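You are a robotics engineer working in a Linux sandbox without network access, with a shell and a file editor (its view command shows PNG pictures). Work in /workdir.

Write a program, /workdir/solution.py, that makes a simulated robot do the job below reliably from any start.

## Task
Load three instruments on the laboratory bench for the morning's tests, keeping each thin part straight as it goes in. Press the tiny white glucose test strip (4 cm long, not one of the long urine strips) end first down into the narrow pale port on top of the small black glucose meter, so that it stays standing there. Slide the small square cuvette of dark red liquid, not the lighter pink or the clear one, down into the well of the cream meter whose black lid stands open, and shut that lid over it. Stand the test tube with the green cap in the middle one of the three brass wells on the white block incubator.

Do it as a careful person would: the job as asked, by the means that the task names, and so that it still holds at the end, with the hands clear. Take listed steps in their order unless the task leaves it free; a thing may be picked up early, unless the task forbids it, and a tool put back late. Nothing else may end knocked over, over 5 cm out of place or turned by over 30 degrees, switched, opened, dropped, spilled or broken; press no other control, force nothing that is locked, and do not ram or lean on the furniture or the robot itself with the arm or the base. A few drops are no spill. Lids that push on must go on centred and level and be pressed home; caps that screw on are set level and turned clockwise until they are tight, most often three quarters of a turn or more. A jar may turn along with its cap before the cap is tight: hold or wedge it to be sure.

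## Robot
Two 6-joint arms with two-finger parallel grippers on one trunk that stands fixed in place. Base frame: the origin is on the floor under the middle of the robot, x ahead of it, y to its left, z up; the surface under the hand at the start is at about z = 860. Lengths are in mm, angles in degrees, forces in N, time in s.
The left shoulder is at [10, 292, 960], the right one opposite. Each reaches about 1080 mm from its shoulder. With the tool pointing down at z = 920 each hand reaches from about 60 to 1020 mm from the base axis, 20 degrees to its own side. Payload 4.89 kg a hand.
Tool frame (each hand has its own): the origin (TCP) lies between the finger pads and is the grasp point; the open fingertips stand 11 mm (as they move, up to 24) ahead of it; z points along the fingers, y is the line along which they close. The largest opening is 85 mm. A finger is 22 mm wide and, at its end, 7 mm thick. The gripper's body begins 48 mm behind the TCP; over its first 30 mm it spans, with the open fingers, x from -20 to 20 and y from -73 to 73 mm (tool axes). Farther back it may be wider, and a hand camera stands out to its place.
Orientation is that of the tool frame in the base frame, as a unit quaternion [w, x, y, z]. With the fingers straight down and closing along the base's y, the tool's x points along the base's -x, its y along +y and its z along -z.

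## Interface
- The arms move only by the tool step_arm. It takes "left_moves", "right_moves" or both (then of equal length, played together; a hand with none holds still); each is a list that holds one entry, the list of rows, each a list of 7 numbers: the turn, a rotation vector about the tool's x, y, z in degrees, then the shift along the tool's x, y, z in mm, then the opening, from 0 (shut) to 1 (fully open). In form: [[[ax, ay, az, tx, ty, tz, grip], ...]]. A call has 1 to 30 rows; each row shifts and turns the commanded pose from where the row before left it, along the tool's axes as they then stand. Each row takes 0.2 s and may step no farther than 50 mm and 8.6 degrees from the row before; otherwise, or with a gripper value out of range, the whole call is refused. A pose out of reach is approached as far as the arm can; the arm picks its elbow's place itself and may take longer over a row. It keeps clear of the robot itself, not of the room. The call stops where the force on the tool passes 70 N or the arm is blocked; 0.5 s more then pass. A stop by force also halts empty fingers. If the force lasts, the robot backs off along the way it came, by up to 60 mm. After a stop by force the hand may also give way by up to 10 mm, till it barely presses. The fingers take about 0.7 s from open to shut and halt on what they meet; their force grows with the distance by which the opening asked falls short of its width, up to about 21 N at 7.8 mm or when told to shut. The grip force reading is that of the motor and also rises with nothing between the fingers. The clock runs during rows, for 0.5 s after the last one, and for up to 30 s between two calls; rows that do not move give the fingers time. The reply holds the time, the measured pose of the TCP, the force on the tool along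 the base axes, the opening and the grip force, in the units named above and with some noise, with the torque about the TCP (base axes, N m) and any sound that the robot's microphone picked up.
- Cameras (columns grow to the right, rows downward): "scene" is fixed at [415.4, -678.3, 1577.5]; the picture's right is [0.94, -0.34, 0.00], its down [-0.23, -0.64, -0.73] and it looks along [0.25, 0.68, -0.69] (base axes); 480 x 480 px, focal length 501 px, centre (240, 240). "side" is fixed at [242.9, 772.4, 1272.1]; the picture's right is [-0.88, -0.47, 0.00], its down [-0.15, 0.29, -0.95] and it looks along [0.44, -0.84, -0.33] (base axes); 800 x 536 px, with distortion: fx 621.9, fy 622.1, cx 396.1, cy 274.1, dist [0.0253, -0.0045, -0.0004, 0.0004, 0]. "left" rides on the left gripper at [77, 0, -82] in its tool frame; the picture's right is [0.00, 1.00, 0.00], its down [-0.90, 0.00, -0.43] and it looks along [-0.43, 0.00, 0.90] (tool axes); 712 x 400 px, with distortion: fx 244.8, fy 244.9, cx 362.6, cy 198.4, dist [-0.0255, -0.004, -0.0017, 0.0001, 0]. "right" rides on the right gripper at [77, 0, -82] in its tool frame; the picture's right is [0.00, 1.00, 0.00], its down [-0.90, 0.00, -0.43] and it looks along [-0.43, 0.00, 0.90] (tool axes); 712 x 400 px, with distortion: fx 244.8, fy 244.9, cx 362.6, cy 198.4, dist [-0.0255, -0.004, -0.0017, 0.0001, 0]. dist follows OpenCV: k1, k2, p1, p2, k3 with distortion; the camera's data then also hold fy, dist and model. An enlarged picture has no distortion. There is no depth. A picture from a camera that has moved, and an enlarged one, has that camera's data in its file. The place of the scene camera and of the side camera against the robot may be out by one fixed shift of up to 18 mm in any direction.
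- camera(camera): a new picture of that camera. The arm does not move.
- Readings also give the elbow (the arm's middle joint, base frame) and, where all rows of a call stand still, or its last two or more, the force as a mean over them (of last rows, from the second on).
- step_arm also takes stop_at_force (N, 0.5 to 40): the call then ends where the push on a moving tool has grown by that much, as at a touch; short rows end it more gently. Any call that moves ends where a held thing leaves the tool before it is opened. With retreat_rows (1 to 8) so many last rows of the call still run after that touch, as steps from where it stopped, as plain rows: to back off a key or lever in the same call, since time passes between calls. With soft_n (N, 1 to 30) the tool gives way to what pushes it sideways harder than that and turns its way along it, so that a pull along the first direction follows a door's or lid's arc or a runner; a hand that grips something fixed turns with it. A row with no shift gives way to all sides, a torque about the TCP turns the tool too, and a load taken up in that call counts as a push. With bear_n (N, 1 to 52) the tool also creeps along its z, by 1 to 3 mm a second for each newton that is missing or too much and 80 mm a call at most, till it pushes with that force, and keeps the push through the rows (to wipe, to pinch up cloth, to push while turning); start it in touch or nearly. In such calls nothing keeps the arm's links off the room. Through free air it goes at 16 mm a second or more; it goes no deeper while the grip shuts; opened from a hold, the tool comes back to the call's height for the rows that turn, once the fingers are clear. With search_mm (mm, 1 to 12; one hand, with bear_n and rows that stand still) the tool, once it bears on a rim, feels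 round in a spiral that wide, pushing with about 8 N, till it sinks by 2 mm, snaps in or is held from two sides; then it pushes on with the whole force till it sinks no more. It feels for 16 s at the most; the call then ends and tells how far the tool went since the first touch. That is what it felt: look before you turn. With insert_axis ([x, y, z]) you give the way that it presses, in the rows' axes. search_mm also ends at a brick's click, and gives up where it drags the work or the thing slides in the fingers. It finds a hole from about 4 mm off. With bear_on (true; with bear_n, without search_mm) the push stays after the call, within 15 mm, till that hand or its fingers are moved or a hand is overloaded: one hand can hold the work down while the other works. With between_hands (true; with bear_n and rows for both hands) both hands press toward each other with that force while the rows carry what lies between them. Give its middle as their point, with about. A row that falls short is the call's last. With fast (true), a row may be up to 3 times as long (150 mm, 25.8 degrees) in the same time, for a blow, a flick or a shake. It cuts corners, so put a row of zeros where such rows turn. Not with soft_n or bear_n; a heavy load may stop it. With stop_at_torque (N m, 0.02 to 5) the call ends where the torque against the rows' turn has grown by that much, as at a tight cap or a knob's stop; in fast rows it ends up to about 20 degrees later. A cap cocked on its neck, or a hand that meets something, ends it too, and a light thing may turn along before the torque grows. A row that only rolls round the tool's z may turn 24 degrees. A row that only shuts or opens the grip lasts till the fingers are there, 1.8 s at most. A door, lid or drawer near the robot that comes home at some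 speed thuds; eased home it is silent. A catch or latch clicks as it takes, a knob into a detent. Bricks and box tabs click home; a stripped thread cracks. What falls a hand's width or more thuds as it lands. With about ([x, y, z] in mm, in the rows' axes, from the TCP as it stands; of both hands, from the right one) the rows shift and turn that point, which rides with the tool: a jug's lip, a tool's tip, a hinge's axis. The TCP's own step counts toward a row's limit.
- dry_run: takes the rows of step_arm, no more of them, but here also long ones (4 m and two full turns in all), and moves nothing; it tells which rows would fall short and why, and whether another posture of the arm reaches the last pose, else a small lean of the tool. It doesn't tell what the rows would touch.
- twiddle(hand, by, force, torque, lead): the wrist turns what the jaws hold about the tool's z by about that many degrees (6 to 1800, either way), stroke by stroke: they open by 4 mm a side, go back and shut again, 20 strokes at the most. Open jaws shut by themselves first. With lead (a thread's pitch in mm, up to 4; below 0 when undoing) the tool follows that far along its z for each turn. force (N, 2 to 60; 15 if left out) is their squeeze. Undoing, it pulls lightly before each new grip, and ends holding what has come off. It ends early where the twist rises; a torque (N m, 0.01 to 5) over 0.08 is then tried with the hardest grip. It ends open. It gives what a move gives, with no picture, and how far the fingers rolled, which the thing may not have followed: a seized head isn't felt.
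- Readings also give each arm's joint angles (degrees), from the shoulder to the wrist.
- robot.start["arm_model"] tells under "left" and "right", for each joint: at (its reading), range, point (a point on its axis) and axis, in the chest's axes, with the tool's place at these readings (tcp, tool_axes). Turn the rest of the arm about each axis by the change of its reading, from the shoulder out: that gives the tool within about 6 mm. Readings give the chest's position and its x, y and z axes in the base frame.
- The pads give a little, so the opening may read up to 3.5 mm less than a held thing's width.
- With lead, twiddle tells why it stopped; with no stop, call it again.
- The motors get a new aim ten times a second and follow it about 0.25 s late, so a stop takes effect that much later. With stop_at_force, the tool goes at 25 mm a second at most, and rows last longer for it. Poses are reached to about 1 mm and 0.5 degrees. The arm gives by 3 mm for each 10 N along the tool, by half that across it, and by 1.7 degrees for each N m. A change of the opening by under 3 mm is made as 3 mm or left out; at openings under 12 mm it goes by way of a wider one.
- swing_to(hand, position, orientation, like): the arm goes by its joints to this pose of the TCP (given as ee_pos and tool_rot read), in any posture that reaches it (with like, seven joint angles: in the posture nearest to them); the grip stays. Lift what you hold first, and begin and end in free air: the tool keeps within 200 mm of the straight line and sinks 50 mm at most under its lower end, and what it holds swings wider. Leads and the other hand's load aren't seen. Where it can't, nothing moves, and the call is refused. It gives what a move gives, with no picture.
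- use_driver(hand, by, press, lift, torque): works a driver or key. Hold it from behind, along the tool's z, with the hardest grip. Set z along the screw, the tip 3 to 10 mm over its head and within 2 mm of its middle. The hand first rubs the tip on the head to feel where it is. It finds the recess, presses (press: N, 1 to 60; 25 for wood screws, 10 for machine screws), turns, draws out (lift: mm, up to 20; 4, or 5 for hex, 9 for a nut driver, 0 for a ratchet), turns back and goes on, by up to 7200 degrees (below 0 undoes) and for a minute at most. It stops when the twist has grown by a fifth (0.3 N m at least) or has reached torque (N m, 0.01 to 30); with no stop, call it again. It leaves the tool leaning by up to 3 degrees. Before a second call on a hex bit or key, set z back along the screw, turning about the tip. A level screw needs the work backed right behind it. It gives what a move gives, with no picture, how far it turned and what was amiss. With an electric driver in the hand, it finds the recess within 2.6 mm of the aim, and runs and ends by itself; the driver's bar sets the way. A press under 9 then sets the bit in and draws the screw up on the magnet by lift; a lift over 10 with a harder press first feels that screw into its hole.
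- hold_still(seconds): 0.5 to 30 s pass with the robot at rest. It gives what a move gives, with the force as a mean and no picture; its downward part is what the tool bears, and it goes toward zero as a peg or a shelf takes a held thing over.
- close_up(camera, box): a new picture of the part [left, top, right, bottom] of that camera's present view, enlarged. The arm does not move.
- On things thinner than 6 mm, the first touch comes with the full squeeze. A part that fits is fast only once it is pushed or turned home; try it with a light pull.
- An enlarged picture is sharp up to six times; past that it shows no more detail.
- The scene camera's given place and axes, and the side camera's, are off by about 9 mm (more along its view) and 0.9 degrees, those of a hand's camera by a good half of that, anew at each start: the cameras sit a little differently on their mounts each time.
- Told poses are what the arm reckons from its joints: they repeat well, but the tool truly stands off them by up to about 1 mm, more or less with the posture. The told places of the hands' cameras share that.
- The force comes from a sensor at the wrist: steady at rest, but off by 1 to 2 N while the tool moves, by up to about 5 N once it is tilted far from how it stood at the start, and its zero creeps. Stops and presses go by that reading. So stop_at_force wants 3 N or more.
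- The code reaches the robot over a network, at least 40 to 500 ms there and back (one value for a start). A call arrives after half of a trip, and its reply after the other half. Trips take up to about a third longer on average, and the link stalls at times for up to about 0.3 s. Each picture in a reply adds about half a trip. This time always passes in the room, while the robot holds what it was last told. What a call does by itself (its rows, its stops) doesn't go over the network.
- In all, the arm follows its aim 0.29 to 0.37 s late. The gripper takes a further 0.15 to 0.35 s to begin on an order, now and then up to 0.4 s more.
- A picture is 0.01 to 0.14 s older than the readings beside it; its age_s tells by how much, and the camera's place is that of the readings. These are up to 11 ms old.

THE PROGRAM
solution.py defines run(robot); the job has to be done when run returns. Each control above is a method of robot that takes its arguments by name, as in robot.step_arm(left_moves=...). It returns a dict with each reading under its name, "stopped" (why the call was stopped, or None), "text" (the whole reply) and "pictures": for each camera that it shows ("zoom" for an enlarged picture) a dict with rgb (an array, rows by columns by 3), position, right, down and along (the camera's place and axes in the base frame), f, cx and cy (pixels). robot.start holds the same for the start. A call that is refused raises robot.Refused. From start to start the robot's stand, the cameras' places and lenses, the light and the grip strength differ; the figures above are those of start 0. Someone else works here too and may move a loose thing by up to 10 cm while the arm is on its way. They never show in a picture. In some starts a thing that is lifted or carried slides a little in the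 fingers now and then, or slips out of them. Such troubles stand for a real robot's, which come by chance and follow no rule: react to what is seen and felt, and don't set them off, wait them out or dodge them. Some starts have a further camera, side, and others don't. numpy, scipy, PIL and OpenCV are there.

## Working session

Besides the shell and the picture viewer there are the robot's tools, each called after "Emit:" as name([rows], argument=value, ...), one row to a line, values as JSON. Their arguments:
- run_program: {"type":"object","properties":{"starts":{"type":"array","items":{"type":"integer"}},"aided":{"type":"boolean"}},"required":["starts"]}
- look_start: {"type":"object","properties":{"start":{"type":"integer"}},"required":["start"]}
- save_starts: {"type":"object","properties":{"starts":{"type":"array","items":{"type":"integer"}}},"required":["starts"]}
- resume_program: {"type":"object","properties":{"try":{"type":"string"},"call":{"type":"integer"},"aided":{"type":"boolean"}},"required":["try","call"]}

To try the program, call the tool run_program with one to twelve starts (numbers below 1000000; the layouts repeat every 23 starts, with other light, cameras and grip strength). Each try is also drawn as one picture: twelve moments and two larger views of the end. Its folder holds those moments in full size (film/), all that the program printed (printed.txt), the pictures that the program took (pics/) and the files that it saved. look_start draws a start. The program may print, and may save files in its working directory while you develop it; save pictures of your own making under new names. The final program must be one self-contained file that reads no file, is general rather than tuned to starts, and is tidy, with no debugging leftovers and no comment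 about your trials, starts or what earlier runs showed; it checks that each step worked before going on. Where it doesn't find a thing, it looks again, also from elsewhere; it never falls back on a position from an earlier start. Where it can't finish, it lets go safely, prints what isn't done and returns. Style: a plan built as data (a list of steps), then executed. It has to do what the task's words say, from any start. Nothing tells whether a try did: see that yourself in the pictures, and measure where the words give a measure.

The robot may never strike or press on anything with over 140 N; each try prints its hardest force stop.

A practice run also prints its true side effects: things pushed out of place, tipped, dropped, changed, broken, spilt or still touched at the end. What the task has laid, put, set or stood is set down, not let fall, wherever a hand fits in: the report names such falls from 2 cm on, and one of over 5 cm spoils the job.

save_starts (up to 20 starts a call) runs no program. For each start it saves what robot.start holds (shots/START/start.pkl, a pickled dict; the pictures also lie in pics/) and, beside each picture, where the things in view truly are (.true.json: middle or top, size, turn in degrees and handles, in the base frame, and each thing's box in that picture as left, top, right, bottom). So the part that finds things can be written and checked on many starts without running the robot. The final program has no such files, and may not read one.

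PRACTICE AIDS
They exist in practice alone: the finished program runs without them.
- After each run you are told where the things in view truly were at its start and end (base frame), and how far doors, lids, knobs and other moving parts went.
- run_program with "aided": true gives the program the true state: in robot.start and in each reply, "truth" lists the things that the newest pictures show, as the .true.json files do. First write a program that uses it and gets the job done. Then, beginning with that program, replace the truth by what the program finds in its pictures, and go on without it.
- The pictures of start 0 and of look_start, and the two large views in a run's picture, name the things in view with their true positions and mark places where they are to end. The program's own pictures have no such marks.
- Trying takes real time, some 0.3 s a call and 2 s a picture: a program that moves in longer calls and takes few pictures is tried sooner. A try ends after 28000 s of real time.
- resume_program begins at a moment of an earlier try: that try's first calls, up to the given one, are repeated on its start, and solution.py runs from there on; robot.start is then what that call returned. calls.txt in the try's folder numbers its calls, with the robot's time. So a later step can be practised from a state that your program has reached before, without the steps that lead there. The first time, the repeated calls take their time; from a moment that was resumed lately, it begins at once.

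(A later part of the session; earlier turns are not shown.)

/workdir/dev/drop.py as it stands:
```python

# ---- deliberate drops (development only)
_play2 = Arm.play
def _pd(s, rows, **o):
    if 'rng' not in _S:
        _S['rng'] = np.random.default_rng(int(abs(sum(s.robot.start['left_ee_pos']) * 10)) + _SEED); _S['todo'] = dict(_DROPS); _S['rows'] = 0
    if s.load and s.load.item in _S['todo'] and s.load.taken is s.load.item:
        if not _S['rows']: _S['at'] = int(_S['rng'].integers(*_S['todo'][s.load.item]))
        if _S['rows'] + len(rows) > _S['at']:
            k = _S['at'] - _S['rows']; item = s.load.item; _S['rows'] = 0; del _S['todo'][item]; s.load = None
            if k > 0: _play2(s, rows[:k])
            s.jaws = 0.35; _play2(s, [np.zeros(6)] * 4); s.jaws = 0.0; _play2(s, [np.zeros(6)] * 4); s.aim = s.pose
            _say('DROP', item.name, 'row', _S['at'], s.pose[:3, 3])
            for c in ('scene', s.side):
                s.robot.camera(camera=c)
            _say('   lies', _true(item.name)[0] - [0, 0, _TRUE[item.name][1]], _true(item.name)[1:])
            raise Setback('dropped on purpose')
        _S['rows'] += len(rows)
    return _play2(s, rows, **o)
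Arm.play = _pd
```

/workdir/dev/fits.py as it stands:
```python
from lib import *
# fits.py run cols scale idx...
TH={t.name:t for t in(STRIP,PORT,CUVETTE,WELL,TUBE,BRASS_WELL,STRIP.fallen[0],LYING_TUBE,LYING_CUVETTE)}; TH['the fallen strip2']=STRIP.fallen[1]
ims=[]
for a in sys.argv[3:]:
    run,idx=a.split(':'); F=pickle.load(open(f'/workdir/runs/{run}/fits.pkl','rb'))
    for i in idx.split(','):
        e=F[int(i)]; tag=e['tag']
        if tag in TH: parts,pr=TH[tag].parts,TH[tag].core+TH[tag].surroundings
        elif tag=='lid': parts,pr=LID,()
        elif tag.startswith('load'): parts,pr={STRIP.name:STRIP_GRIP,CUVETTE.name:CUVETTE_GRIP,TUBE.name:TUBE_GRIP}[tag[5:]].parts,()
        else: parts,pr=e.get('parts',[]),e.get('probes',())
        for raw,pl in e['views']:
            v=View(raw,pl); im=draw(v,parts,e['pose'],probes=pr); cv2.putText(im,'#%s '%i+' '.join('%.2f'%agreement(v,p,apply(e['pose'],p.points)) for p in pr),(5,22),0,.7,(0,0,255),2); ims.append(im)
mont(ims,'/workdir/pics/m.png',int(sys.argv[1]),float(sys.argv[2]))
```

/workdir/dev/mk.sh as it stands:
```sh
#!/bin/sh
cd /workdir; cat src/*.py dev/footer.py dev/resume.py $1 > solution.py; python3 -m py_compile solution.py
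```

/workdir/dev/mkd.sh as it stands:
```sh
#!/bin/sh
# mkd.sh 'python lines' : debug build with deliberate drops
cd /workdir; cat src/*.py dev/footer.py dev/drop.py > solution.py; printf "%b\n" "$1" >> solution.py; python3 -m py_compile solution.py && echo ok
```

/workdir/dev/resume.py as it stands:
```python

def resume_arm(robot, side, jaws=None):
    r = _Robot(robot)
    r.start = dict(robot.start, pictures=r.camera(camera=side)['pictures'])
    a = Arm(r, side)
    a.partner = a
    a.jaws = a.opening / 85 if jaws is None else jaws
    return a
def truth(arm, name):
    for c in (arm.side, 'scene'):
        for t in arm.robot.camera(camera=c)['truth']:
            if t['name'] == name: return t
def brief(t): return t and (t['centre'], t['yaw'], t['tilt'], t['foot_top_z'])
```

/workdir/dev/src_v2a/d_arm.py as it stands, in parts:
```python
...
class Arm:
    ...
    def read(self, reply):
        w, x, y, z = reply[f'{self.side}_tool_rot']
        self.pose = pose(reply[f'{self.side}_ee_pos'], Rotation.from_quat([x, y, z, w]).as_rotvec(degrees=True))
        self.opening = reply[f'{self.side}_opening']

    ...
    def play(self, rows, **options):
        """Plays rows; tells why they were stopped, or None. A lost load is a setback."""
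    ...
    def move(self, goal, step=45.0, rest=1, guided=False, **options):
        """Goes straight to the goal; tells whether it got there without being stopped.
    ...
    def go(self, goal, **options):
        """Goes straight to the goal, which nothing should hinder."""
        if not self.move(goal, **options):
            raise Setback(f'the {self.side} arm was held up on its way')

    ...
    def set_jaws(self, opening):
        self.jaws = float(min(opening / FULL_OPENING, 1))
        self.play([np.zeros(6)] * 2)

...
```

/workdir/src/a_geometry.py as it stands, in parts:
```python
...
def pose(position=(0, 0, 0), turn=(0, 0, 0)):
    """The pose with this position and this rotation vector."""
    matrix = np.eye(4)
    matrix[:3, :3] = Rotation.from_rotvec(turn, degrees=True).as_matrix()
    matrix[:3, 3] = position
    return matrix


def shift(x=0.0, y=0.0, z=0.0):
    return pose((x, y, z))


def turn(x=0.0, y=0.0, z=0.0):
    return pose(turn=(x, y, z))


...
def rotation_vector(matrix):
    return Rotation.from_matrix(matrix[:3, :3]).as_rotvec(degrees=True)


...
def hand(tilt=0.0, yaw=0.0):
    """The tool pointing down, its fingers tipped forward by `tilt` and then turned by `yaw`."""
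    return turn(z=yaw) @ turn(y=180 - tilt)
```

View /workdir/pics/m.png

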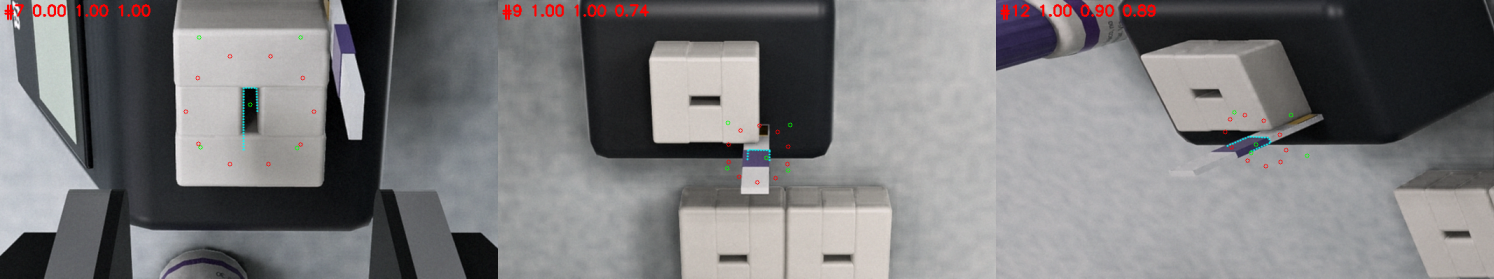

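```bash
cd /workdir && cat > dev/x_pinch.py <<'E'

def run(robot):
    a = resume_arm(robot, 'right')
    R = pose((0,0,0), rotation_vector(a.pose))
    for along, opening, mode in ((6, 14, 'plain'), (20, 21, 'plain'), (6, 21, 'press'), (6, 14, 'press'), (6, 21, 'bear'), (6, 14, 'slow'), (20, 14, 'plain')):
        t = truth(a, 'glucose strip'); yaw = t['yaw'] - 90
        place = shift(*t['centre'][:2], 860) @ turn(z=yaw)
        goal = place @ shift(along - 20, 0, 24) @ hand() @ turn(z=180)
        a.set_jaws(opening); a.go(shift(z=25) @ goal); a.go(shift(z=5) @ goal, step=10)
        a.move(shift(z=-8) @ goal, step=1, guided=True, stop_at_force=3)
        z0 = a.pose[2, 3]
        if mode == 'press': a.move(shift(z=-1.5) @ a.aim, guided=True)
        if mode == 'bear':
            a.play([np.zeros(6)] * 3, bear_n=5); a.jaws = 0.0; a.play([np.zeros(6)] * 5, bear_n=5); a.aim = a.pose
        elif mode == 'slow': a.set_jaws(4)
        else: a.set_jaws(0)
        o = a.opening; z1 = a.pose[2, 3]; F = _S['F']
        a.move(shift(z=8) @ a.aim, step=4); t2 = truth(a, 'glucose strip')
        print(along, opening, mode, 'z', z0, round(z1, 1), 'open', o, a.opening, F, brief(t2))
        a.move(shift(z=-7) @ a.aim, step=4); a.set_jaws(16); a.move(shift(z=60) @ a.aim)
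E
dev/mk.sh dev/x_pinch.py
```

```text
(no output)
```

Emit:
resume_program(try="023_start3", call=79, aided=true)

```text
start 3: the program ran to its end; ended at 244 s after 81 calls; force stops 0; side effects: none; picture: runs/024_start3/film.png
truly, at the start (base frame, mm): glucose strip middle [690.0, -380.0, 884.0], turned -90.0 degrees; glucose meter strip port top [610.0, -420.0, 920.0], turned -90.0 degrees; sample cuvette middle [610.0, -60.0, 888.0], turned -90.0 degrees; haemoglobin meter cuvette well top [905.0, -80.0, 932.0], turned -90.0 degrees; haemoglobin meter lid middle [986.0, -80.0, 977.0], turned to 95.0 degrees (shut 0.0, open 95.0); reagent tube middle [600.0, 450.0, 915.0], turned -90.0 degrees; block incubator middle well top [905.0, 150.0, 948.0], turned -90.0 degrees; blood tube middle [580.0, 200.0, 915.0], turned -90.0 degrees; blood tube middle [620.0, 160.0, 915.0], turned -90.0 degrees; sponge middle [600.0, -230.0, 876.0]; blood tube middle [620.0, 240.0, 915.0], turned -90.0 degrees; blood tube middle [580.0, 280.0, 915.0], turned -90.0 degrees; sample rack middle [600.0, 220.0, 885.0], turned -90.0 degrees; glucose meter middle [595.0, -420.0, 897.0], turned -90.0 degrees; control cuvette middle [610.0, -100.0, 888.0], turned -90.0 degrees; blank cuvette middle [610.0, -20.0, 888.0], turned -90.0 degrees
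truly, at the end (base frame, mm): glucose strip middle [508.0, -439.0, 861.0], turned 102.0 degrees; glucose meter strip port top [610.0, -420.0, 920.0], turned -90.0 degrees; sample cuvette middle [610.0, -60.0, 888.0], turned -90.0 degrees; haemoglobin meter cuvette well top [905.0, -80.0, 932.0], turned -90.0 degrees; haemoglobin meter lid middle [986.0, -80.0, 977.0], turned to 95.0 degrees (shut 0.0, open 95.0); reagent tube middle [600.0, 450.0, 915.0], turned -90.0 degrees; block incubator middle well top [905.0, 150.0, 948.0], turned -90.0 degrees; glucose meter middle [595.0, -420.0, 897.0], turned -90.0 degrees; dropper cap middle [600.0, -510.0, 911.0], turned -90.0 degrees; control dropper middle [600.0, -510.0, 890.0], turned -90.0 degrees; strip stand middle [690.0, -398.0, 869.0], turned -90.0 degrees; sponge middle [600.0, -230.0, 876.0]; urine test strip middle [590.0, -665.0, 883.0], turned 0.0 degrees; label printer power switch middle [768.0, -366.0, 902.0], turned to -0.0 degrees (shut 0.0, open 24.0); urine test strip middle [590.0, -700.0, 883.0], turned 0.0 degrees; strip rest middle [590.0, -700.0, 871.0], turned -90.0 degrees
truly, parts that move: haemoglobin meter lid turns from 0 (shut) to 95 (open) degrees: 95 at the start, 95 to 95 on the way, 95 at the end; label printer power switch turns from 0 (shut) to 24 (open) degrees: -0 at the start, -0 to -0 on the way, -0 at the end; label printer print key slides from 0 (shut) to 2 (open) mm: -0 at the start, -0 to -0 on the way, -0 at the end; urine strip reader power switch turns from 0 (shut) to 24 (open) degrees: -0 at the start, -0 to -0 on the way, -0 at the end; urine strip reader start key slides from 0 (shut) to 2 (open) mm: -0 at the start, -0 to -0 on the way, -0 at the end
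6 14 plain z 884.3 885.6 open 0.0 0.0 [-0.7, -1.2, 3.0] ([505.0, -431.0, 861.0], -78.0, 90, [860.0, 862.0])
20 21 plain z 884.1 885.4 open 0.0 0.0 [0.6, -0.6, 3.3] ([505.0, -431.0, 861.0], -78.0, 90, [860.0, 862.0])
6 21 press z 884.2 884.2 open 6.0 6.0 [-0.1, -0.5, 4.8] ([507.0, -439.0, 867.0], 102.0, 90, [866.0, 869.0])
6 14 press z 884.4 884.3 open 6.0 6.0 [-0.1, -0.5, 3.9] ([507.0, -439.0, 867.0], 102.0, 90, [866.0, 868.0])
6 21 bear z 884.3 884.3 open 6.5 6.5 [0.1, -0.5, 5.2] ([507.0, -439.0, 867.0], 102.0, 90, [866.0, 868.0])
6 14 slow z 884.4 884.5 open 6.0 6.0 [0.9, -0.3, -0.7] ([508.0, -439.0, 868.0], 102.0, 90, [867.0, 869.0])
20 14 plain z 884.4 884.4 open 6.0 6.0 [0.5, -1.1, -0.1] ([508.0, -439.0, 869.0], 102.0, 90, [868.0, 870.0])
```

```bash
cd /workdir; grep -n " move 1[2-5] \|set_jaws" runs/024_start3/trace.txt | head -16 | cut -c1-170; ls runs/024_start3/pics | head -20; python3 - <<'E'
import cv2,glob,numpy as np
fs=sorted(glob.glob('/workdir/runs/024_start3/pics/*right.png'))[1:9]
ims=[cv2.resize(cv2.imread(f)[110:290,260:460],None,fx=2,fy=2,interpolation=cv2.INTER_CUBIC) for f in fs]
cv2.imwrite('/workdir/pics/m.png',np.vstack([np.hstack(ims[:4]),np.hstack(ims[4:8])]))
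E
```

```text
100_right.json
100_right.png
101_right.json
101_right.png
109_right.json
109_right.png
114_right.json
114_right.png
123_right.json
123_right.png
127_right.json
127_right.png
137_right.json
137_right.png
142_right.json
142_right.png
151_right.json
151_right.png
156_right.json
156_right.png
```

View /workdir/pics/m.png

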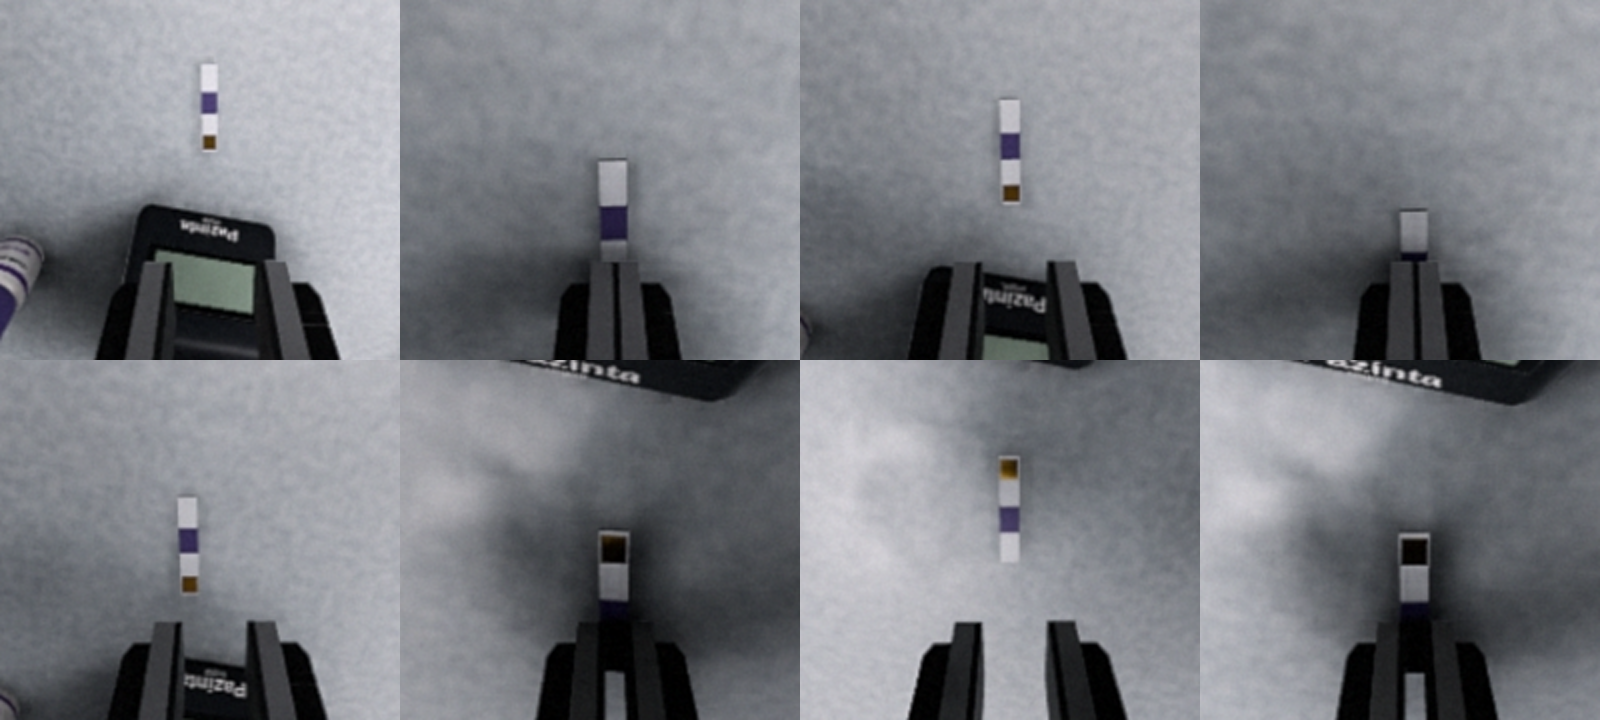

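```bash
cd /workdir && python3 - <<'E'
s=open('dev/x_pinch.py').read()
s=s.replace("((6, 14, 'plain'), (20, 21, 'plain'), (6, 21, 'press'), (6, 14, 'press'), (6, 21, 'bear'), (6, 14, 'slow'), (20, 14, 'plain'))","((6, 21, 'press'), (6, 21, 'plain'), (6, 21, 'press'), (6, 14, 'plain'), (6, 21, 'bear'), (6, 14, 'press'), (6, 14, 'slow'), (6, 21, 'plain'))")
s=s.replace("yaw = t['yaw'] - 90","yaw = t['yaw'] % 180 - 270")
s=s.replace("a.move(shift(z=-7) @ a.aim, step=4); a.set_jaws(16)","a.move(shift(z=-7 if a.opening > 1 else 0) @ a.aim, step=4); a.set_jaws(16)")
open('dev/x_pinch.py','w').write(s)
E
dev/mk.sh dev/x_pinch.py
```

```text
(no output)
```

Emit:
resume_program(try="023_start3", call=79, aided=true)

```text
start 3: the program ran to its end; ended at 266 s after 93 calls; force stops 0; side effects: none; picture: runs/025_start3/film.png
truly, at the start (base frame, mm): glucose strip middle [690.0, -380.0, 884.0], turned -90.0 degrees; glucose meter strip port top [610.0, -420.0, 920.0], turned -90.0 degrees; sample cuvette middle [610.0, -60.0, 888.0], turned -90.0 degrees; haemoglobin meter cuvette well top [905.0, -80.0, 932.0], turned -90.0 degrees; haemoglobin meter lid middle [986.0, -80.0, 977.0], turned to 95.0 degrees (shut 0.0, open 95.0); reagent tube middle [600.0, 450.0, 915.0], turned -90.0 degrees; block incubator middle well top [905.0, 150.0, 948.0], turned -90.0 degrees; blood tube middle [580.0, 200.0, 915.0], turned -90.0 degrees; blood tube middle [620.0, 160.0, 915.0], turned -90.0 degrees; sponge middle [600.0, -230.0, 876.0]; blood tube middle [620.0, 240.0, 915.0], turned -90.0 degrees; blood tube middle [580.0, 280.0, 915.0], turned -90.0 degrees; sample rack middle [600.0, 220.0, 885.0], turned -90.0 degrees; glucose meter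 middle [595.0, -420.0, 897.0], turned -90.0 degrees; control cuvette middle [610.0, -100.0, 888.0], turned -90.0 degrees; blank cuvette middle [610.0, -20.0, 888.0], turned -90.0 degrees
truly, at the end (base frame, mm): glucose strip middle [508.0, -442.0, 861.0], turned 102.0 degrees; glucose meter strip port top [610.0, -420.0, 920.0], turned -90.0 degrees; sample cuvette middle [610.0, -60.0, 888.0], turned -90.0 degrees; haemoglobin meter cuvette well top [905.0, -80.0, 932.0], turned -90.0 degrees; haemoglobin meter lid middle [986.0, -80.0, 977.0], turned to 95.0 degrees (shut 0.0, open 95.0); reagent tube middle [600.0, 450.0, 915.0], turned -90.0 degrees; block incubator middle well top [905.0, 150.0, 948.0], turned -90.0 degrees; glucose meter middle [595.0, -420.0, 897.0], turned -90.0 degrees; dropper cap middle [600.0, -510.0, 911.0], turned -90.0 degrees; control dropper middle [600.0, -510.0, 890.0], turned -90.0 degrees; strip stand middle [690.0, -398.0, 869.0], turned -90.0 degrees; sponge middle [600.0, -230.0, 876.0]; urine test strip middle [590.0, -665.0, 883.0], turned 0.0 degrees; label printer power switch middle [768.0, -366.0, 902.0], turned to -0.0 degrees (shut 0.0, open 24.0); urine test strip middle [590.0, -700.0, 883.0], turned 0.0 degrees; strip rest middle [590.0, -700.0, 871.0], turned -90.0 degrees
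truly, parts that move: haemoglobin meter lid turns from 0 (shut) to 95 (open) degrees: 95 at the start, 95 to 95 on the way, 95 at the end; label printer power switch turns from 0 (shut) to 24 (open) degrees: -0 at the start, -0 to -0 on the way, -0 at the end; urine strip reader power switch turns from 0 (shut) to 24 (open) degrees: -0 at the start, -0 to -0 on the way, -0 at the end; label printer print key slides from 0 (shut) to 2 (open) mm: -0 at the start, -0 to -0 on the way, -0 at the end
6 21 press z 884.1 885.2 open 0.0 0.0 [-0.4, -0.5, 6.7] ([506.0, -432.0, 861.0], -78.0, 90, [860.0, 862.0])
6 21 plain z 884.1 885.3 open 0.0 0.0 [-0.7, -0.5, 2.3] ([506.0, -433.0, 861.0], -78.0, 90, [860.0, 862.0])
6 21 press z 884.1 885.1 open 0.0 0.0 [-1.1, -0.5, 7.9] ([506.0, -433.0, 861.0], -78.0, 90, [860.0, 862.0])
6 14 plain z 884.4 885.4 open 0.0 0.0 [0.2, -0.4, 2.2] ([506.0, -433.0, 861.0], -78.0, 90, [860.0, 862.0])
6 21 bear z 884.1 885.2 open 0.0 0.5 [0.0, -1.0, 5.1] ([506.0, -433.0, 861.0], -78.0, 90, [860.0, 862.0])
6 14 press z 884.3 885.5 open 0.0 0.0 [-0.2, -0.8, 6.7] ([506.0, -433.0, 861.0], -78.0, 90, [860.0, 862.0])
6 14 slow z 884.4 885.5 open 0.0 4.1 [0.0, -0.3, 1.9] ([506.0, -433.0, 861.0], -78.0, 90, [860.0, 862.0])
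6 21 plain z 884.2 884.3 open 6.0 6.0 [0.3, -0.2, -0.5] ([508.0, -442.0, 868.0], 102.0, 90, [867.0, 869.0])
```

```bash
cd /workdir; sed -n 1,14p runs/010_start1/dev.txt | cut -c1-200; sed -n '/^def pick/,/^def foot/p' runs/010_start1/solution.py; sed -n '/def travel/,/def set_jaws/p' runs/010_start1/solution.py; ls runs/010_start1/film
```

```text
  13.8 #0 spot er's port 1 OK q 1.00 like [0.71] err [ 0.25 -0.32  0.02] yaw -0.1
  16.0 #1 spot ose strip 1 OK q 1.00 like [1.] err [ 0.24 -0.53 -0.  ] yaw 7.4
  23.4 #2 locate ose strip 1 OK q 1.00 like [1.] err [ 1.76 -0.02 -3.49] yaw 1.1
  26.7 #3 locate ose strip 2 OK q 0.85 like [1. 1.] err [-0.02 -0.28 -0.27] yaw -0.5
  29.9 #4 locate ose strip 1 OK q 1.00 like [1.] err [ 0.6  -0.49 -1.67] yaw -0.0
  34.9 #5 locate ose strip 2 OK q 1.00 like [1. 1.] err [ 0.07 -0.52 -0.69] yaw -0.9
  39.1 #6 pick ose strip 1 OK q 1.00 like [0.96] err [ 0.11 -0.46 -0.68] yaw -0.4
  46.1    call 36 STOP stopped in row 4 (right hand): the held thing left the tool; the commanded pose is now the measured one [564.2, -518.8, 1043.4] [0.4, -0.2, -0.2] 0.0 []
  53.4 #7 spot er's port 1 OK q 1.00 like [0.7] err [0.33 0.07 0.03] yaw -0.0
  60.8 #8 locate ose strip 1 no q 0.61 like [0.] err [29.22 57.53 19.94] yaw -0.3
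  65.9 #9 spot ose strip 1 no q 0.55 like [0.5] err [-61.8  -79.41  21.  ] yaw -26.4
  65.9 #10 spot ose strip 1 no q 0.05 like [0.59] err [ -44.35 -106.11   21.  ] yaw 8.0
  65.9 #11 spot ose strip 1 no q 0.50 like [0.] err [-12.44   0.15  21.  ] yaw 1.3
  69.7 #12 spot ose strip 1 no q 0.36 like [0.67] err [ -1.49 659.16  21.01] yaw -3.9
def pick(arm, places, item, grip):
    """Takes the item and draws it straight up out of its stand."""
    if arm.load:
        return
    arm.set_jaws(grip.opening)
    place = locate(arm, places, item)
    arm.travel(shift(z=30) @ place @ grip.tool)
    arm.go(place @ grip.tool, step=10, rest=2, stop_at_force=5)
    now = glance(arm, item, place)
    if now is None or distance(now, place) > 3:
        raise Setback(f'{item.name} is not between the fingers')
    (x, _, z), tilt = (inverse(place @ grip.tool) @ arm.pose)[:3, 3], rotation_vector(inverse(place @ grip.tool) @ arm.pose)[1]
    arm.set_jaws(0)
    if not grip.width[0] < arm.opening < grip.width[1]:
        raise Setback(f'the fingers did not close on {item.name}')
    arm.load = Load(item, grip, inverse(grip.tool @ pose((x, 0, z), (0, tilt, 0))))
    arm.go(shift(z=item.depth + 12) @ arm.aim, step=8, rest=0)
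    arm.go(shift(z=BENCH + CLEAR_HEIGHT - place[2, 3]) @ place @ grip.tool, step=30)


def foot_height(arm, place):
    def travel(self, goal):
        """Goes to the goal over what stands between: a short way directly, else along the lane."""
        start = self.aim
        top = max(start[2, 3], goal[2, 3])
        if distance(start, goal) < 160 and angle(start, goal) < 35:
            corners = [shift(z=top - end[2, 3]) @ end for end in (start, goal)]
        else:
            hang = self.load.grip.tool[2, 3] if self.load else 40
            lane = BENCH + CLEAR_HEIGHT + hang
            corners = [shift(min(LANE_X - end[0, 3], 0), 0, max(lane - end[2, 3], 0)) @ end for end in (start, goal)]
        for corner in corners:
            if all(distance(corner, end) > 12 for end in (self.aim, goal)):
                self.go(corner, rest=0)
        self.go(goal, rest=2)

    def set_jaws(self, opening):
00_0s.png
01_22s.png
02_45s.png
03_71s.png
04_94s.png
05_119s.png
06_152s.png
07_189s.png
08_235s.png
09_307s.png
10_379s.png
11_449s.png
```

```bash
cd /workdir && cat > dev/x_pinch.py <<'E'

def run(robot):
    a = resume_arm(robot, 'right')
    for along, opening, shut, dy, spin in ((6, 13, 6.5, 0, 0), (6, 13, 5.5, 0, 0), (6, 21, 0, 4, 0), (6, 21, 0, 0, 15), (6, 16, 0, 0, 180), (6, 13, 6.0, 0, 0), (6, 16, 0, 0, 0)):
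        t = truth(a, 'glucose strip'); yaw = t['yaw'] % 180 - 270
        place = shift(*t['centre'][:2], 860) @ turn(z=yaw)
        goal = place @ shift(along - 20, dy, 24) @ hand() @ turn(z=180 + spin)
        a.set_jaws(opening); a.go(shift(z=25) @ goal); a.go(shift(z=5) @ goal, step=10)
        a.move(shift(z=-8) @ goal, step=1, guided=True, stop_at_force=3)
        z0 = a.pose[2, 3]
        a.set_jaws(shut)
        o = a.opening; z1 = a.pose[2, 3]; F = _S['F']
        a.move(shift(z=8) @ a.aim, step=4); t2 = truth(a, 'glucose strip')
        print(opening, shut, dy, spin, 'z', z0, round(z1, 1), 'open', o, a.opening, F, brief(t2))
        a.move(shift(z=-7 if t2['centre'][2] > 863 else 0) @ a.aim, step=4); a.set_jaws(16); a.move(shift(z=60) @ a.aim)
E
dev/mk.sh dev/x_pinch.py
```

```text
(no output)
```

Emit:
resume_program(try="023_start3", call=79, aided=true)

```text
start 3: the program ran to its end; ended at 239 s after 78 calls; force stops 0; side effects: none; picture: runs/026_start3/film.png
truly, at the start (base frame, mm): glucose strip middle [690.0, -380.0, 884.0], turned -90.0 degrees; glucose meter strip port top [610.0, -420.0, 920.0], turned -90.0 degrees; sample cuvette middle [610.0, -60.0, 888.0], turned -90.0 degrees; haemoglobin meter cuvette well top [905.0, -80.0, 932.0], turned -90.0 degrees; haemoglobin meter lid middle [986.0, -80.0, 977.0], turned to 95.0 degrees (shut 0.0, open 95.0); reagent tube middle [600.0, 450.0, 915.0], turned -90.0 degrees; block incubator middle well top [905.0, 150.0, 948.0], turned -90.0 degrees; blood tube middle [580.0, 200.0, 915.0], turned -90.0 degrees; blood tube middle [620.0, 160.0, 915.0], turned -90.0 degrees; sponge middle [600.0, -230.0, 876.0]; blood tube middle [620.0, 240.0, 915.0], turned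 -90.0 degrees; blood tube middle [580.0, 280.0, 915.0], turned -90.0 degrees; sample rack middle [600.0, 220.0, 885.0], turned -90.0 degrees; glucose meter middle [595.0, -420.0, 897.0], turned -90.0 degrees; control cuvette middle [610.0, -100.0, 888.0], turned -90.0 degrees; blank cuvette middle [610.0, -20.0, 888.0], turned -90.0 degrees
truly, at the end (base frame, mm): glucose strip middle [507.0, -433.0, 861.0], turned -78.0 degrees; glucose meter strip port top [610.0, -420.0, 920.0], turned -90.0 degrees; sample cuvette middle [610.0, -60.0, 888.0], turned -90.0 degrees; haemoglobin meter cuvette well top [905.0, -80.0, 932.0], turned -90.0 degrees; haemoglobin meter lid middle [986.0, -80.0, 977.0], turned to 95.0 degrees (shut 0.0, open 95.0); reagent tube middle [600.0, 450.0, 915.0], turned -90.0 degrees; block incubator middle well top [905.0, 150.0, 948.0], turned -90.0 degrees; glucose meter middle [595.0, -420.0, 897.0], turned -90.0 degrees; dropper cap middle [600.0, -510.0, 911.0], turned -90.0 degrees; control dropper middle [600.0, -510.0, 890.0], turned -90.0 degrees; strip stand middle [690.0, -398.0, 869.0], turned -90.0 degrees; sponge middle [600.0, -230.0, 876.0]; urine test strip middle [590.0, -665.0, 883.0], turned 0.0 degrees; label printer power switch middle [768.0, -366.0, 902.0], turned to -0.0 degrees (shut 0.0, open 24.0); urine strip reader power switch middle [796.0, -500.0, 944.0], turned to -0.0 degrees (shut 0.0, open 24.0); urine test strip middle [590.0, -700.0, 883.0], turned 0.0 degrees
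truly, parts that move: haemoglobin meter lid turns from 0 (shut) to 95 (open) degrees: 95 at the start, 95 to 95 on the way, 95 at the end; label printer power switch turns from 0 (shut) to 24 (open) degrees: -0 at the start, -0 to -0 on the way, -0 at the end; urine strip reader power switch turns from 0 (shut) to 24 (open) degrees: -0 at the start, -0 to -0 on the way, -0 at the end; label printer print key slides from 0 (shut) to 2 (open) mm: -0 at the start, -0 to -0 on the way, -0 at the end
13 6.5 0 0 z 884.3 884.7 open 6.0 6.0 [0.5, -0.8, 1.2] ([505.0, -432.0, 861.0], -78.0, 90, [860.0, 862.0])
13 5.5 0 0 z 884.4 884.9 open 6.0 6.0 [1.0, -0.8, 0.8] ([505.0, -432.0, 861.0], -78.0, 90, [860.0, 862.0])
21 0 4 0 z 884.3 885.4 open 0.0 0.0 [0.3, -0.3, 2.7] ([506.0, -435.0, 861.0], -78.0, 90, [860.0, 862.0])
21 0 0 15 z 884.2 885.5 open 0.0 0.0 [0.5, -0.6, 2.6] ([506.0, -433.0, 861.0], -78.0, 90, [860.0, 862.0])
16 0 0 180 z 884.4 885.2 open 0.0 0.0 [-0.3, -0.9, 2.9] ([507.0, -433.0, 861.0], -78.0, 90, [860.0, 862.0])
13 6.0 0 0 z 884.3 884.8 open 6.0 6.0 [0.2, -1.3, 0.7] ([507.0, -433.0, 861.0], -78.0, 90, [860.0, 862.0])
16 0 0 0 z 884.6 885.4 open 0.0 0.0 [-0.5, -0.8, 1.9] ([507.0, -433.0, 861.0], -78.0, 90, [860.0, 862.0])
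```

```bash
cd /workdir; dev/mkd.sh '_SEED=0; _DROPS={CUVETTE:(9,14), TUBE:(11,19)}; del PLAN[2]; del PLAN[3]'
```

```text
ok
```

Emit:
run_program(starts=[2,3], aided=true)

```text
start 2: the program ran to its end; ended at 526 s after 373 calls; force stops 0; side effects: none; picture: runs/027_start2/film.png
truly, at the start (base frame, mm): glucose strip middle [640.0, -380.0, 884.0], turned -90.0 degrees; glucose meter strip port top [560.0, -420.0, 920.0], turned -90.0 degrees; sample cuvette middle [560.0, -60.0, 888.0], turned -90.0 degrees; haemoglobin meter cuvette well top [855.0, -80.0, 932.0], turned -90.0 degrees; haemoglobin meter lid middle [936.0, -80.0, 977.0], turned to 95.0 degrees (shut 0.0, open 95.0); reagent tube middle [550.0, 450.0, 915.0], turned -90.0 degrees; block incubator middle well top [855.0, 150.0, 948.0], turned -90.0 degrees; sponge middle [550.0, -230.0, 876.0]; control cuvette middle [560.0, -100.0, 888.0], turned -90.0 degrees; strip canister middle [840.0, -165.0, 1382.0], turned -88.0 degrees; cuvette stand middle [560.0, -60.0, 870.0], turned -90.0 degrees; strip canister middle [839.0, -96.0, 1382.0], turned -79.0 degrees; haemoglobin meter read key middle [719.0, -125.0, 902.0], slid to -0.0 (shut 0.0, open 2.0); blank cuvette middle [560.0, -20.0, 888.0], turned -90.0 degrees; glucose meter middle [545.0, -420.0, 897.0], turned -90.0 degrees; label printer print key middle [750.0, -350.0, 937.0], slid to -0.0 (shut 0.0, open 2.0)
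truly, at the end (base frame, mm): glucose strip middle [640.0, -380.0, 884.0], turned -90.0 degrees; glucose meter strip port top [560.0, -420.0, 920.0], turned -90.0 degrees; sample cuvette middle [605.0, -295.0, 866.0], turned -171.0 degrees; haemoglobin meter cuvette well top [855.0, -80.0, 932.0], turned -90.0 degrees; haemoglobin meter lid middle [936.0, -80.0, 977.0], turned to 95.0 degrees (shut 0.0, open 95.0); reagent tube middle [856.0, 149.0, 998.0], turned -102.0 degrees; block incubator middle well top [855.0, 150.0, 948.0], turned -90.0 degrees; balance tube middle [550.0, 490.0, 915.0], turned -90.0 degrees; dropper cap middle [550.0, -510.0, 911.0], turned -90.0 degrees; control dropper middle [550.0, -510.0, 890.0], turned -90.0 degrees; urine test strip middle [540.0, -665.0, 883.0], turned 0.0 degrees; spore test vial middle [550.0, 410.0, 899.0], turned -90.0 degrees; urine test strip middle [540.0, -700.0, 883.0], turned 0.0 degrees; glucose meter middle [545.0, -420.0, 897.0], turned -90.0 degrees; work rack middle [550.0, 430.0, 880.0], turned -90.0 degrees; strip rest middle [540.0, -700.0, 871.0], turned -90.0 degrees
truly, parts that move: haemoglobin meter lid turns from 0 (shut) to 95 (open) degrees: 95 at the start, 95 to 95 on the way, 95 at the end; haemoglobin meter read key slides from 0 (shut) to 2 (open) mm: -0 at the start, -0 to -0 on the way, -0 at the end; label printer print key slides from 0 (shut) to 2 (open) mm: -0 at the start, -0 to -0 on the way, -0 at the end; haemoglobin meter zero key slides from 0 (shut) to 2 (open) mm: -0 at the start, -0 to -0 on the way, -0 at the end; haemoglobin meter power switch turns from 0 (shut) to 24 (open) degrees: -0 at the start, -0 to -0 on the way, -0 at the end; label printer lid turns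 from 0 (shut) to 95 (open) degrees: -0 at the start, -0 to -0 on the way, -0 at the end; block incubator heat dial turns from 0 (shut) to 90 (open) degrees: 0 at the start, 0 to 0 on the way, 0 at the end; label printer power switch turns from 0 (shut) to 24 (open) degrees: -0 at the start, -0 to -0 on the way, -0 at the end
Setback: dropped on purpose.
Setback: the dark red cuvette was not found.
Setback: the dark red cuvette was not found.
Setback: dropped on purpose.
Not done: slide the cuvette into its meter (the dark red cuvette was not found).

start 3: the program ran to its end; ended at 695 s after 484 calls; force stops 0; side effects: cuvette was dropped, not set down; reagent was dropped, not set down; picture: runs/027_start3/film.png
truly, at the start (base frame, mm): glucose strip middle [690.0, -380.0, 884.0], turned -90.0 degrees; glucose meter strip port top [610.0, -420.0, 920.0], turned -90.0 degrees; sample cuvette middle [610.0, -60.0, 888.0], turned -90.0 degrees; haemoglobin meter cuvette well top [905.0, -80.0, 932.0], turned -90.0 degrees; haemoglobin meter lid middle [986.0, -80.0, 977.0], turned to 95.0 degrees (shut 0.0, open 95.0); reagent tube middle [600.0, 450.0, 915.0], turned -90.0 degrees; block incubator middle well top [905.0, 150.0, 948.0], turned -90.0 degrees; blood tube middle [580.0, 200.0, 915.0], turned -90.0 degrees; blood tube middle [620.0, 160.0, 915.0], turned -90.0 degrees; sponge middle [600.0, -230.0, 876.0]; blood tube middle [620.0, 240.0, 915.0], turned -90.0 degrees; blood tube middle [580.0, 280.0, 915.0], turned -90.0 degrees; sample rack middle [600.0, 220.0, 885.0], turned -90.0 degrees; glucose meter middle [595.0, -420.0, 897.0], turned -90.0 degrees; control cuvette middle [610.0, -100.0, 888.0], turned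 -90.0 degrees; blank cuvette middle [610.0, -20.0, 888.0], turned -90.0 degrees
truly, at the end (base frame, mm): glucose strip middle [690.0, -380.0, 884.0], turned -90.0 degrees; glucose meter strip port top [610.0, -420.0, 920.0], turned -90.0 degrees; sample cuvette middle [684.0, -102.0, 866.0], turned 88.0 degrees; haemoglobin meter cuvette well top [905.0, -80.0, 932.0], turned -90.0 degrees; haemoglobin meter lid middle [986.0, -80.0, 977.0], turned to 95.0 degrees (shut 0.0, open 95.0); reagent tube middle [648.0, 192.0, 910.0], turned -89.0 degrees; block incubator middle well top [905.0, 150.0, 948.0], turned -90.0 degrees; dropper cap middle [600.0, -510.0, 911.0], turned -90.0 degrees; balance tube middle [600.0, 490.0, 915.0], turned -90.0 degrees; control dropper middle [600.0, -510.0, 890.0], turned -90.0 degrees; spore test vial middle [600.0, 410.0, 899.0], turned -90.0 degrees; urine test strip middle [590.0, -700.0, 883.0], turned 0.0 degrees; glucose meter middle [595.0, -420.0, 897.0], turned -90.0 degrees; work rack middle [600.0, 430.0, 880.0], turned -90.0 degrees; strip rest middle [590.0, -700.0, 871.0], turned -90.0 degrees; urine test strip middle [590.0, -735.0, 883.0], turned 0.0 degrees
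truly, parts that move: haemoglobin meter lid turns from 0 (shut) to 95 (open) degrees: 95 at the start, 95 to 95 on the way, 95 at the end; haemoglobin meter read key slides from 0 (shut) to 2 (open) mm: -0 at the start, -0 to -0 on the way, -0 at the end; haemoglobin meter zero key slides from 0 (shut) to 2 (open) mm: -0 at the start, -0 to -0 on the way, -0 at the end; haemoglobin meter power switch turns from 0 (shut) to 24 (open) degrees: -0 at the start, -0 to -0 on the way, -0 at the end; label printer print key slides from 0 (shut) to 2 (open) mm: -0 at the start, -0 to -0 on the way, -0 at the end; label printer lid turns from 0 (shut) to 95 (open) degrees: -0 at the start, -0 to -0 on the way, -0 at the end; block incubator heat dial turns from 0 (shut) to 90 (open) degrees: 0 at the start, 0 to 0 on the way, 0 at the end; label printer power switch turns from 0 (shut) to 24 (open) degrees: -0 at the start, -0 to -0 on the way, -0 at the end
Setback: dropped on purpose.
Setback: the dark red cuvette was not found.
Setback: the dark red cuvette was not found.
Setback: dropped on purpose.
Setback: the left arm was held up on its way.
Setback: the left arm was held up on its way.
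Setback: the left arm was held up on its way.
Setback: the left arm was held up on its way.
Setback: the left arm was held up on its way.
Setback: the left arm was held up on its way.
Setback: the left arm was held up on its way.
Not done: slide the cuvette into its meter (the dark red cuvette was not found).
Not done: stand the tube in the incubator (the left arm was held up on its way).
```

```bash
cd /workdir && for s in 2 3; do grep -A1 DROP runs/027_start$s/dev.txt | cut -c1-100; grep "fallen\|n cuvette" runs/027_start$s/dev.txt | head -5 | cut -c1-140; done; grep -A9 "DROP the green" runs/027_start3/dev.txt | cut -c1-200 | tail -8; grep STOP runs/027_start3/dev.txt | tail -3 | cut -c1-220; python3 - <<'E'
import cv2,glob,numpy as np,re
ims=[]
for s in (2,3):
    d=f'/workdir/runs/027_start{s}/pics/'
    fs=sorted(glob.glob(d+'*_scene.png'),key=lambda f:int(f.split('/')[-1][:3])); n=int(fs[1].split('/')[-1][:3]) if fs[0].split('/')[-1][:3]=='000' else int(fs[0].split('/')[-1][:3])
    rs=[f for f in sorted(glob.glob(d+'*_right.png')) if int(f.split('/')[-1][:3])>n+2][:2]; print(rs)
    ims.append(np.hstack([cv2.imread(f) for f in rs]))
cv2.imwrite('/workdir/pics/m.png',np.vstack(ims))
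E
```

```text
  73.4 DROP the dark red cuvette row 11 [ 618.6  -73.9 1049.8]
  73.4    lies [ 605. -295.  866.] (90, -171.0)
--
 430.8 DROP the green-capped tube row 15 [ 596.7  299.3 1100.4]
 430.8    lies [603. 300. 910.] (0, -98.0)
  44.6 #5 spot llen cuvette no q 0.00 err [ -1.82   5.03 -21.5 ] yaw -96.0
  44.6 #6 spot llen cuvette no q 0.00 err [-6.19  0.16 -1.5 ] yaw -108.0
  94.8 #12 spot llen cuvette OK q 0.71 err [  3.81 -13.73  -3.57] yaw -80.8
  94.8 #13 spot llen cuvette no q 0.41 err [-6.15  1.94 17.52] yaw -78.3
  94.8 #14 spot llen cuvette no q 0.42 err [-9.12  5.81 36.2 ] yaw -80.9
  77.2 DROP the dark red cuvette row 13 [ 732.6  -80.1 1040.3]
  77.2    lies [ 684. -102.  866.] (90, 88.0)
--
 473.1 DROP the green-capped tube row 17 [ 641.3  192.3 1105.4]
 473.1    lies [648. 192. 910.] (0, -89.0)
  45.5 #5 spot llen cuvette no q 0.00 err [  3.79   2.11 -21.5 ] yaw 57.3
  45.5 #6 spot llen cuvette no q 0.00 err [-5.18 -1.89 -1.5 ] yaw 77.6
  45.5 #7 spot llen cuvette no q 0.00 err [-9.73 -2.96 13.5 ] yaw 52.0
  99.8 #13 spot llen cuvette no q 0.58 err [13.41  0.46  3.03] yaw -2.0
  99.8 #14 spot llen cuvette no q 0.52 err [ 2.21 -0.84 19.08] yaw -2.4
 482.5 #97 glance -capped tube 1 no q 0.00 like [0.] err [257.47 -42.3   88.72] yaw -0.1
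 489.9 #98 measure -capped tube 1 no q 0.00 like [0.] err [-47.76 257.73   5.06] yaw -0.6
 492.9 #99 spot -capped tube OK q 1.00 err [-3.72  4.83  4.96] yaw 1.2
 492.9 #100 spot  fallen tube no q 0.37 err [ 54.85 -43.45 -42.81] yaw -59.5
 492.9 #101 spot  fallen tube no q 0.36 err [ 35.65 -31.27 -25.93] yaw -57.9
 492.9 #102 spot  fallen tube no q 0.00 err [-7.62  1.87 17.5 ] yaw -36.0
 506.4 #103 measure -capped tube 1 OK q 1.00 like [1.] err [-1.23 -0.08  1.15] yaw -0.9
 508.9 #104 measure -capped tube 2 OK q 0.87 like [1. 1.] err [0.04 0.52 0.09] yaw -0.4
 633.9    call 446 STOP stopped in row 5 (left hand): the force on the tool changed by as much as was asked; the commanded pose now li [641.9, 192.0, 960.8] [-3.2, -0.3, 1.5] 32.9 []
 659.7    call 463 STOP stopped in row 4 (left hand): the force on the tool changed by as much as was asked; the commanded pose now li [641.5, 192.1, 960.9] [-3.4, -0.1, 1.5] 32.9 []
 685.7    call 480 STOP stopped in row 4 (left hand): the force on the tool changed by as much as was asked; the commanded pose now li [642.4, 192.0, 960.7] [-3.5, 0.0, 2.6] 32.9 []
['/workdir/runs/027_start2/pics/080_right.png', '/workdir/runs/027_start2/pics/098_right.png']
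['/workdir/runs/027_start3/pics/083_right.png', '/workdir/runs/027_start3/pics/093_right.png']
```

View /workdir/pics/m.png

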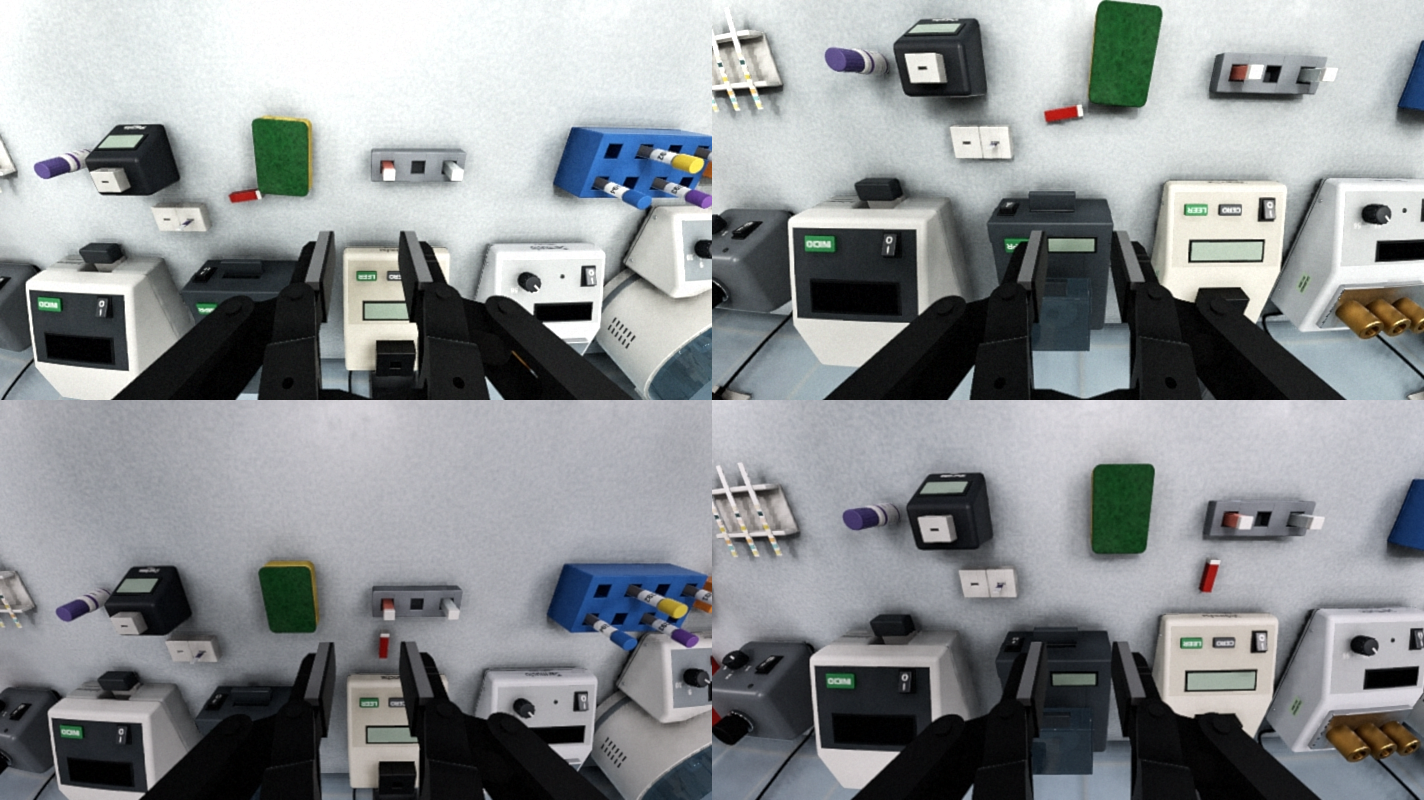

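```bash
cd /workdir; grep "llen cuvette" runs/027_start2/dev.txt | grep -v "q 0.[0-4]" | head -8 | cut -c1-110; grep "llen cuvette" runs/027_start3/dev.txt | grep -v "q 0.[0-4]" | head -8| cut -c1-110; cd dev; python3 fits.py 2 0.9 027_start2:12 027_start3:13
```

```text
  94.8 #12 spot llen cuvette OK q 0.71 err [  3.81 -13.73  -3.57] yaw -80.8
 106.3 #16 measure llen cuvette 1 OK q 0.81 like [1.] err [ -2.59 -14.81 -25.45] yaw -80.6
 114.3 #20 spot llen cuvette OK q 0.80 err [ 2.06 -5.74 -6.28] yaw -80.7
 127.9 #24 measure llen cuvette 1 OK q 0.80 like [1.] err [ -2.37 -16.54 -25.71] yaw -80.6
 162.5 #33 spot llen cuvette OK q 0.76 err [  2.87 -17.65  -1.79] yaw -80.8
 174.9 #37 measure llen cuvette 1 OK q 0.77 like [1.] err [ -2.5  -14.54 -24.42] yaw -80.7
 196.6 #45 spot llen cuvette OK q 0.68 err [  3.93 -11.85  -3.28] yaw -81.0
 208.9 #48 measure llen cuvette 1 OK q 0.75 like [1.] err [ -2.74 -15.73 -25.52] yaw -80.5
  99.8 #13 spot llen cuvette no q 0.58 err [13.41  0.46  3.03] yaw -2.0
  99.8 #14 spot llen cuvette no q 0.52 err [ 2.21 -0.84 19.08] yaw -2.4
 109.4 #16 spot llen cuvette OK q 0.68 err [11.42  1.77 -4.14] yaw -2.6
 123.8 #20 measure llen cuvette 1 OK q 0.76 like [1.] err [10.08 -0.98 -1.31] yaw -2.3
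 152.5 #25 spot llen cuvette OK q 0.76 err [11.37 -1.03 -1.85] yaw -2.3
 152.5 #26 spot llen cuvette OK q 0.67 err [ 5.64  3.5  15.56] yaw -2.4
 164.0 #29 measure llen cuvette 1 OK q 0.75 like [1.] err [ 9.99 -0.69 -1.1 ] yaw -2.3
 170.2 #31 measure llen cuvette 1 OK q 0.75 like [1.] err [ 9.39 -0.22  1.68] yaw -2.3
```

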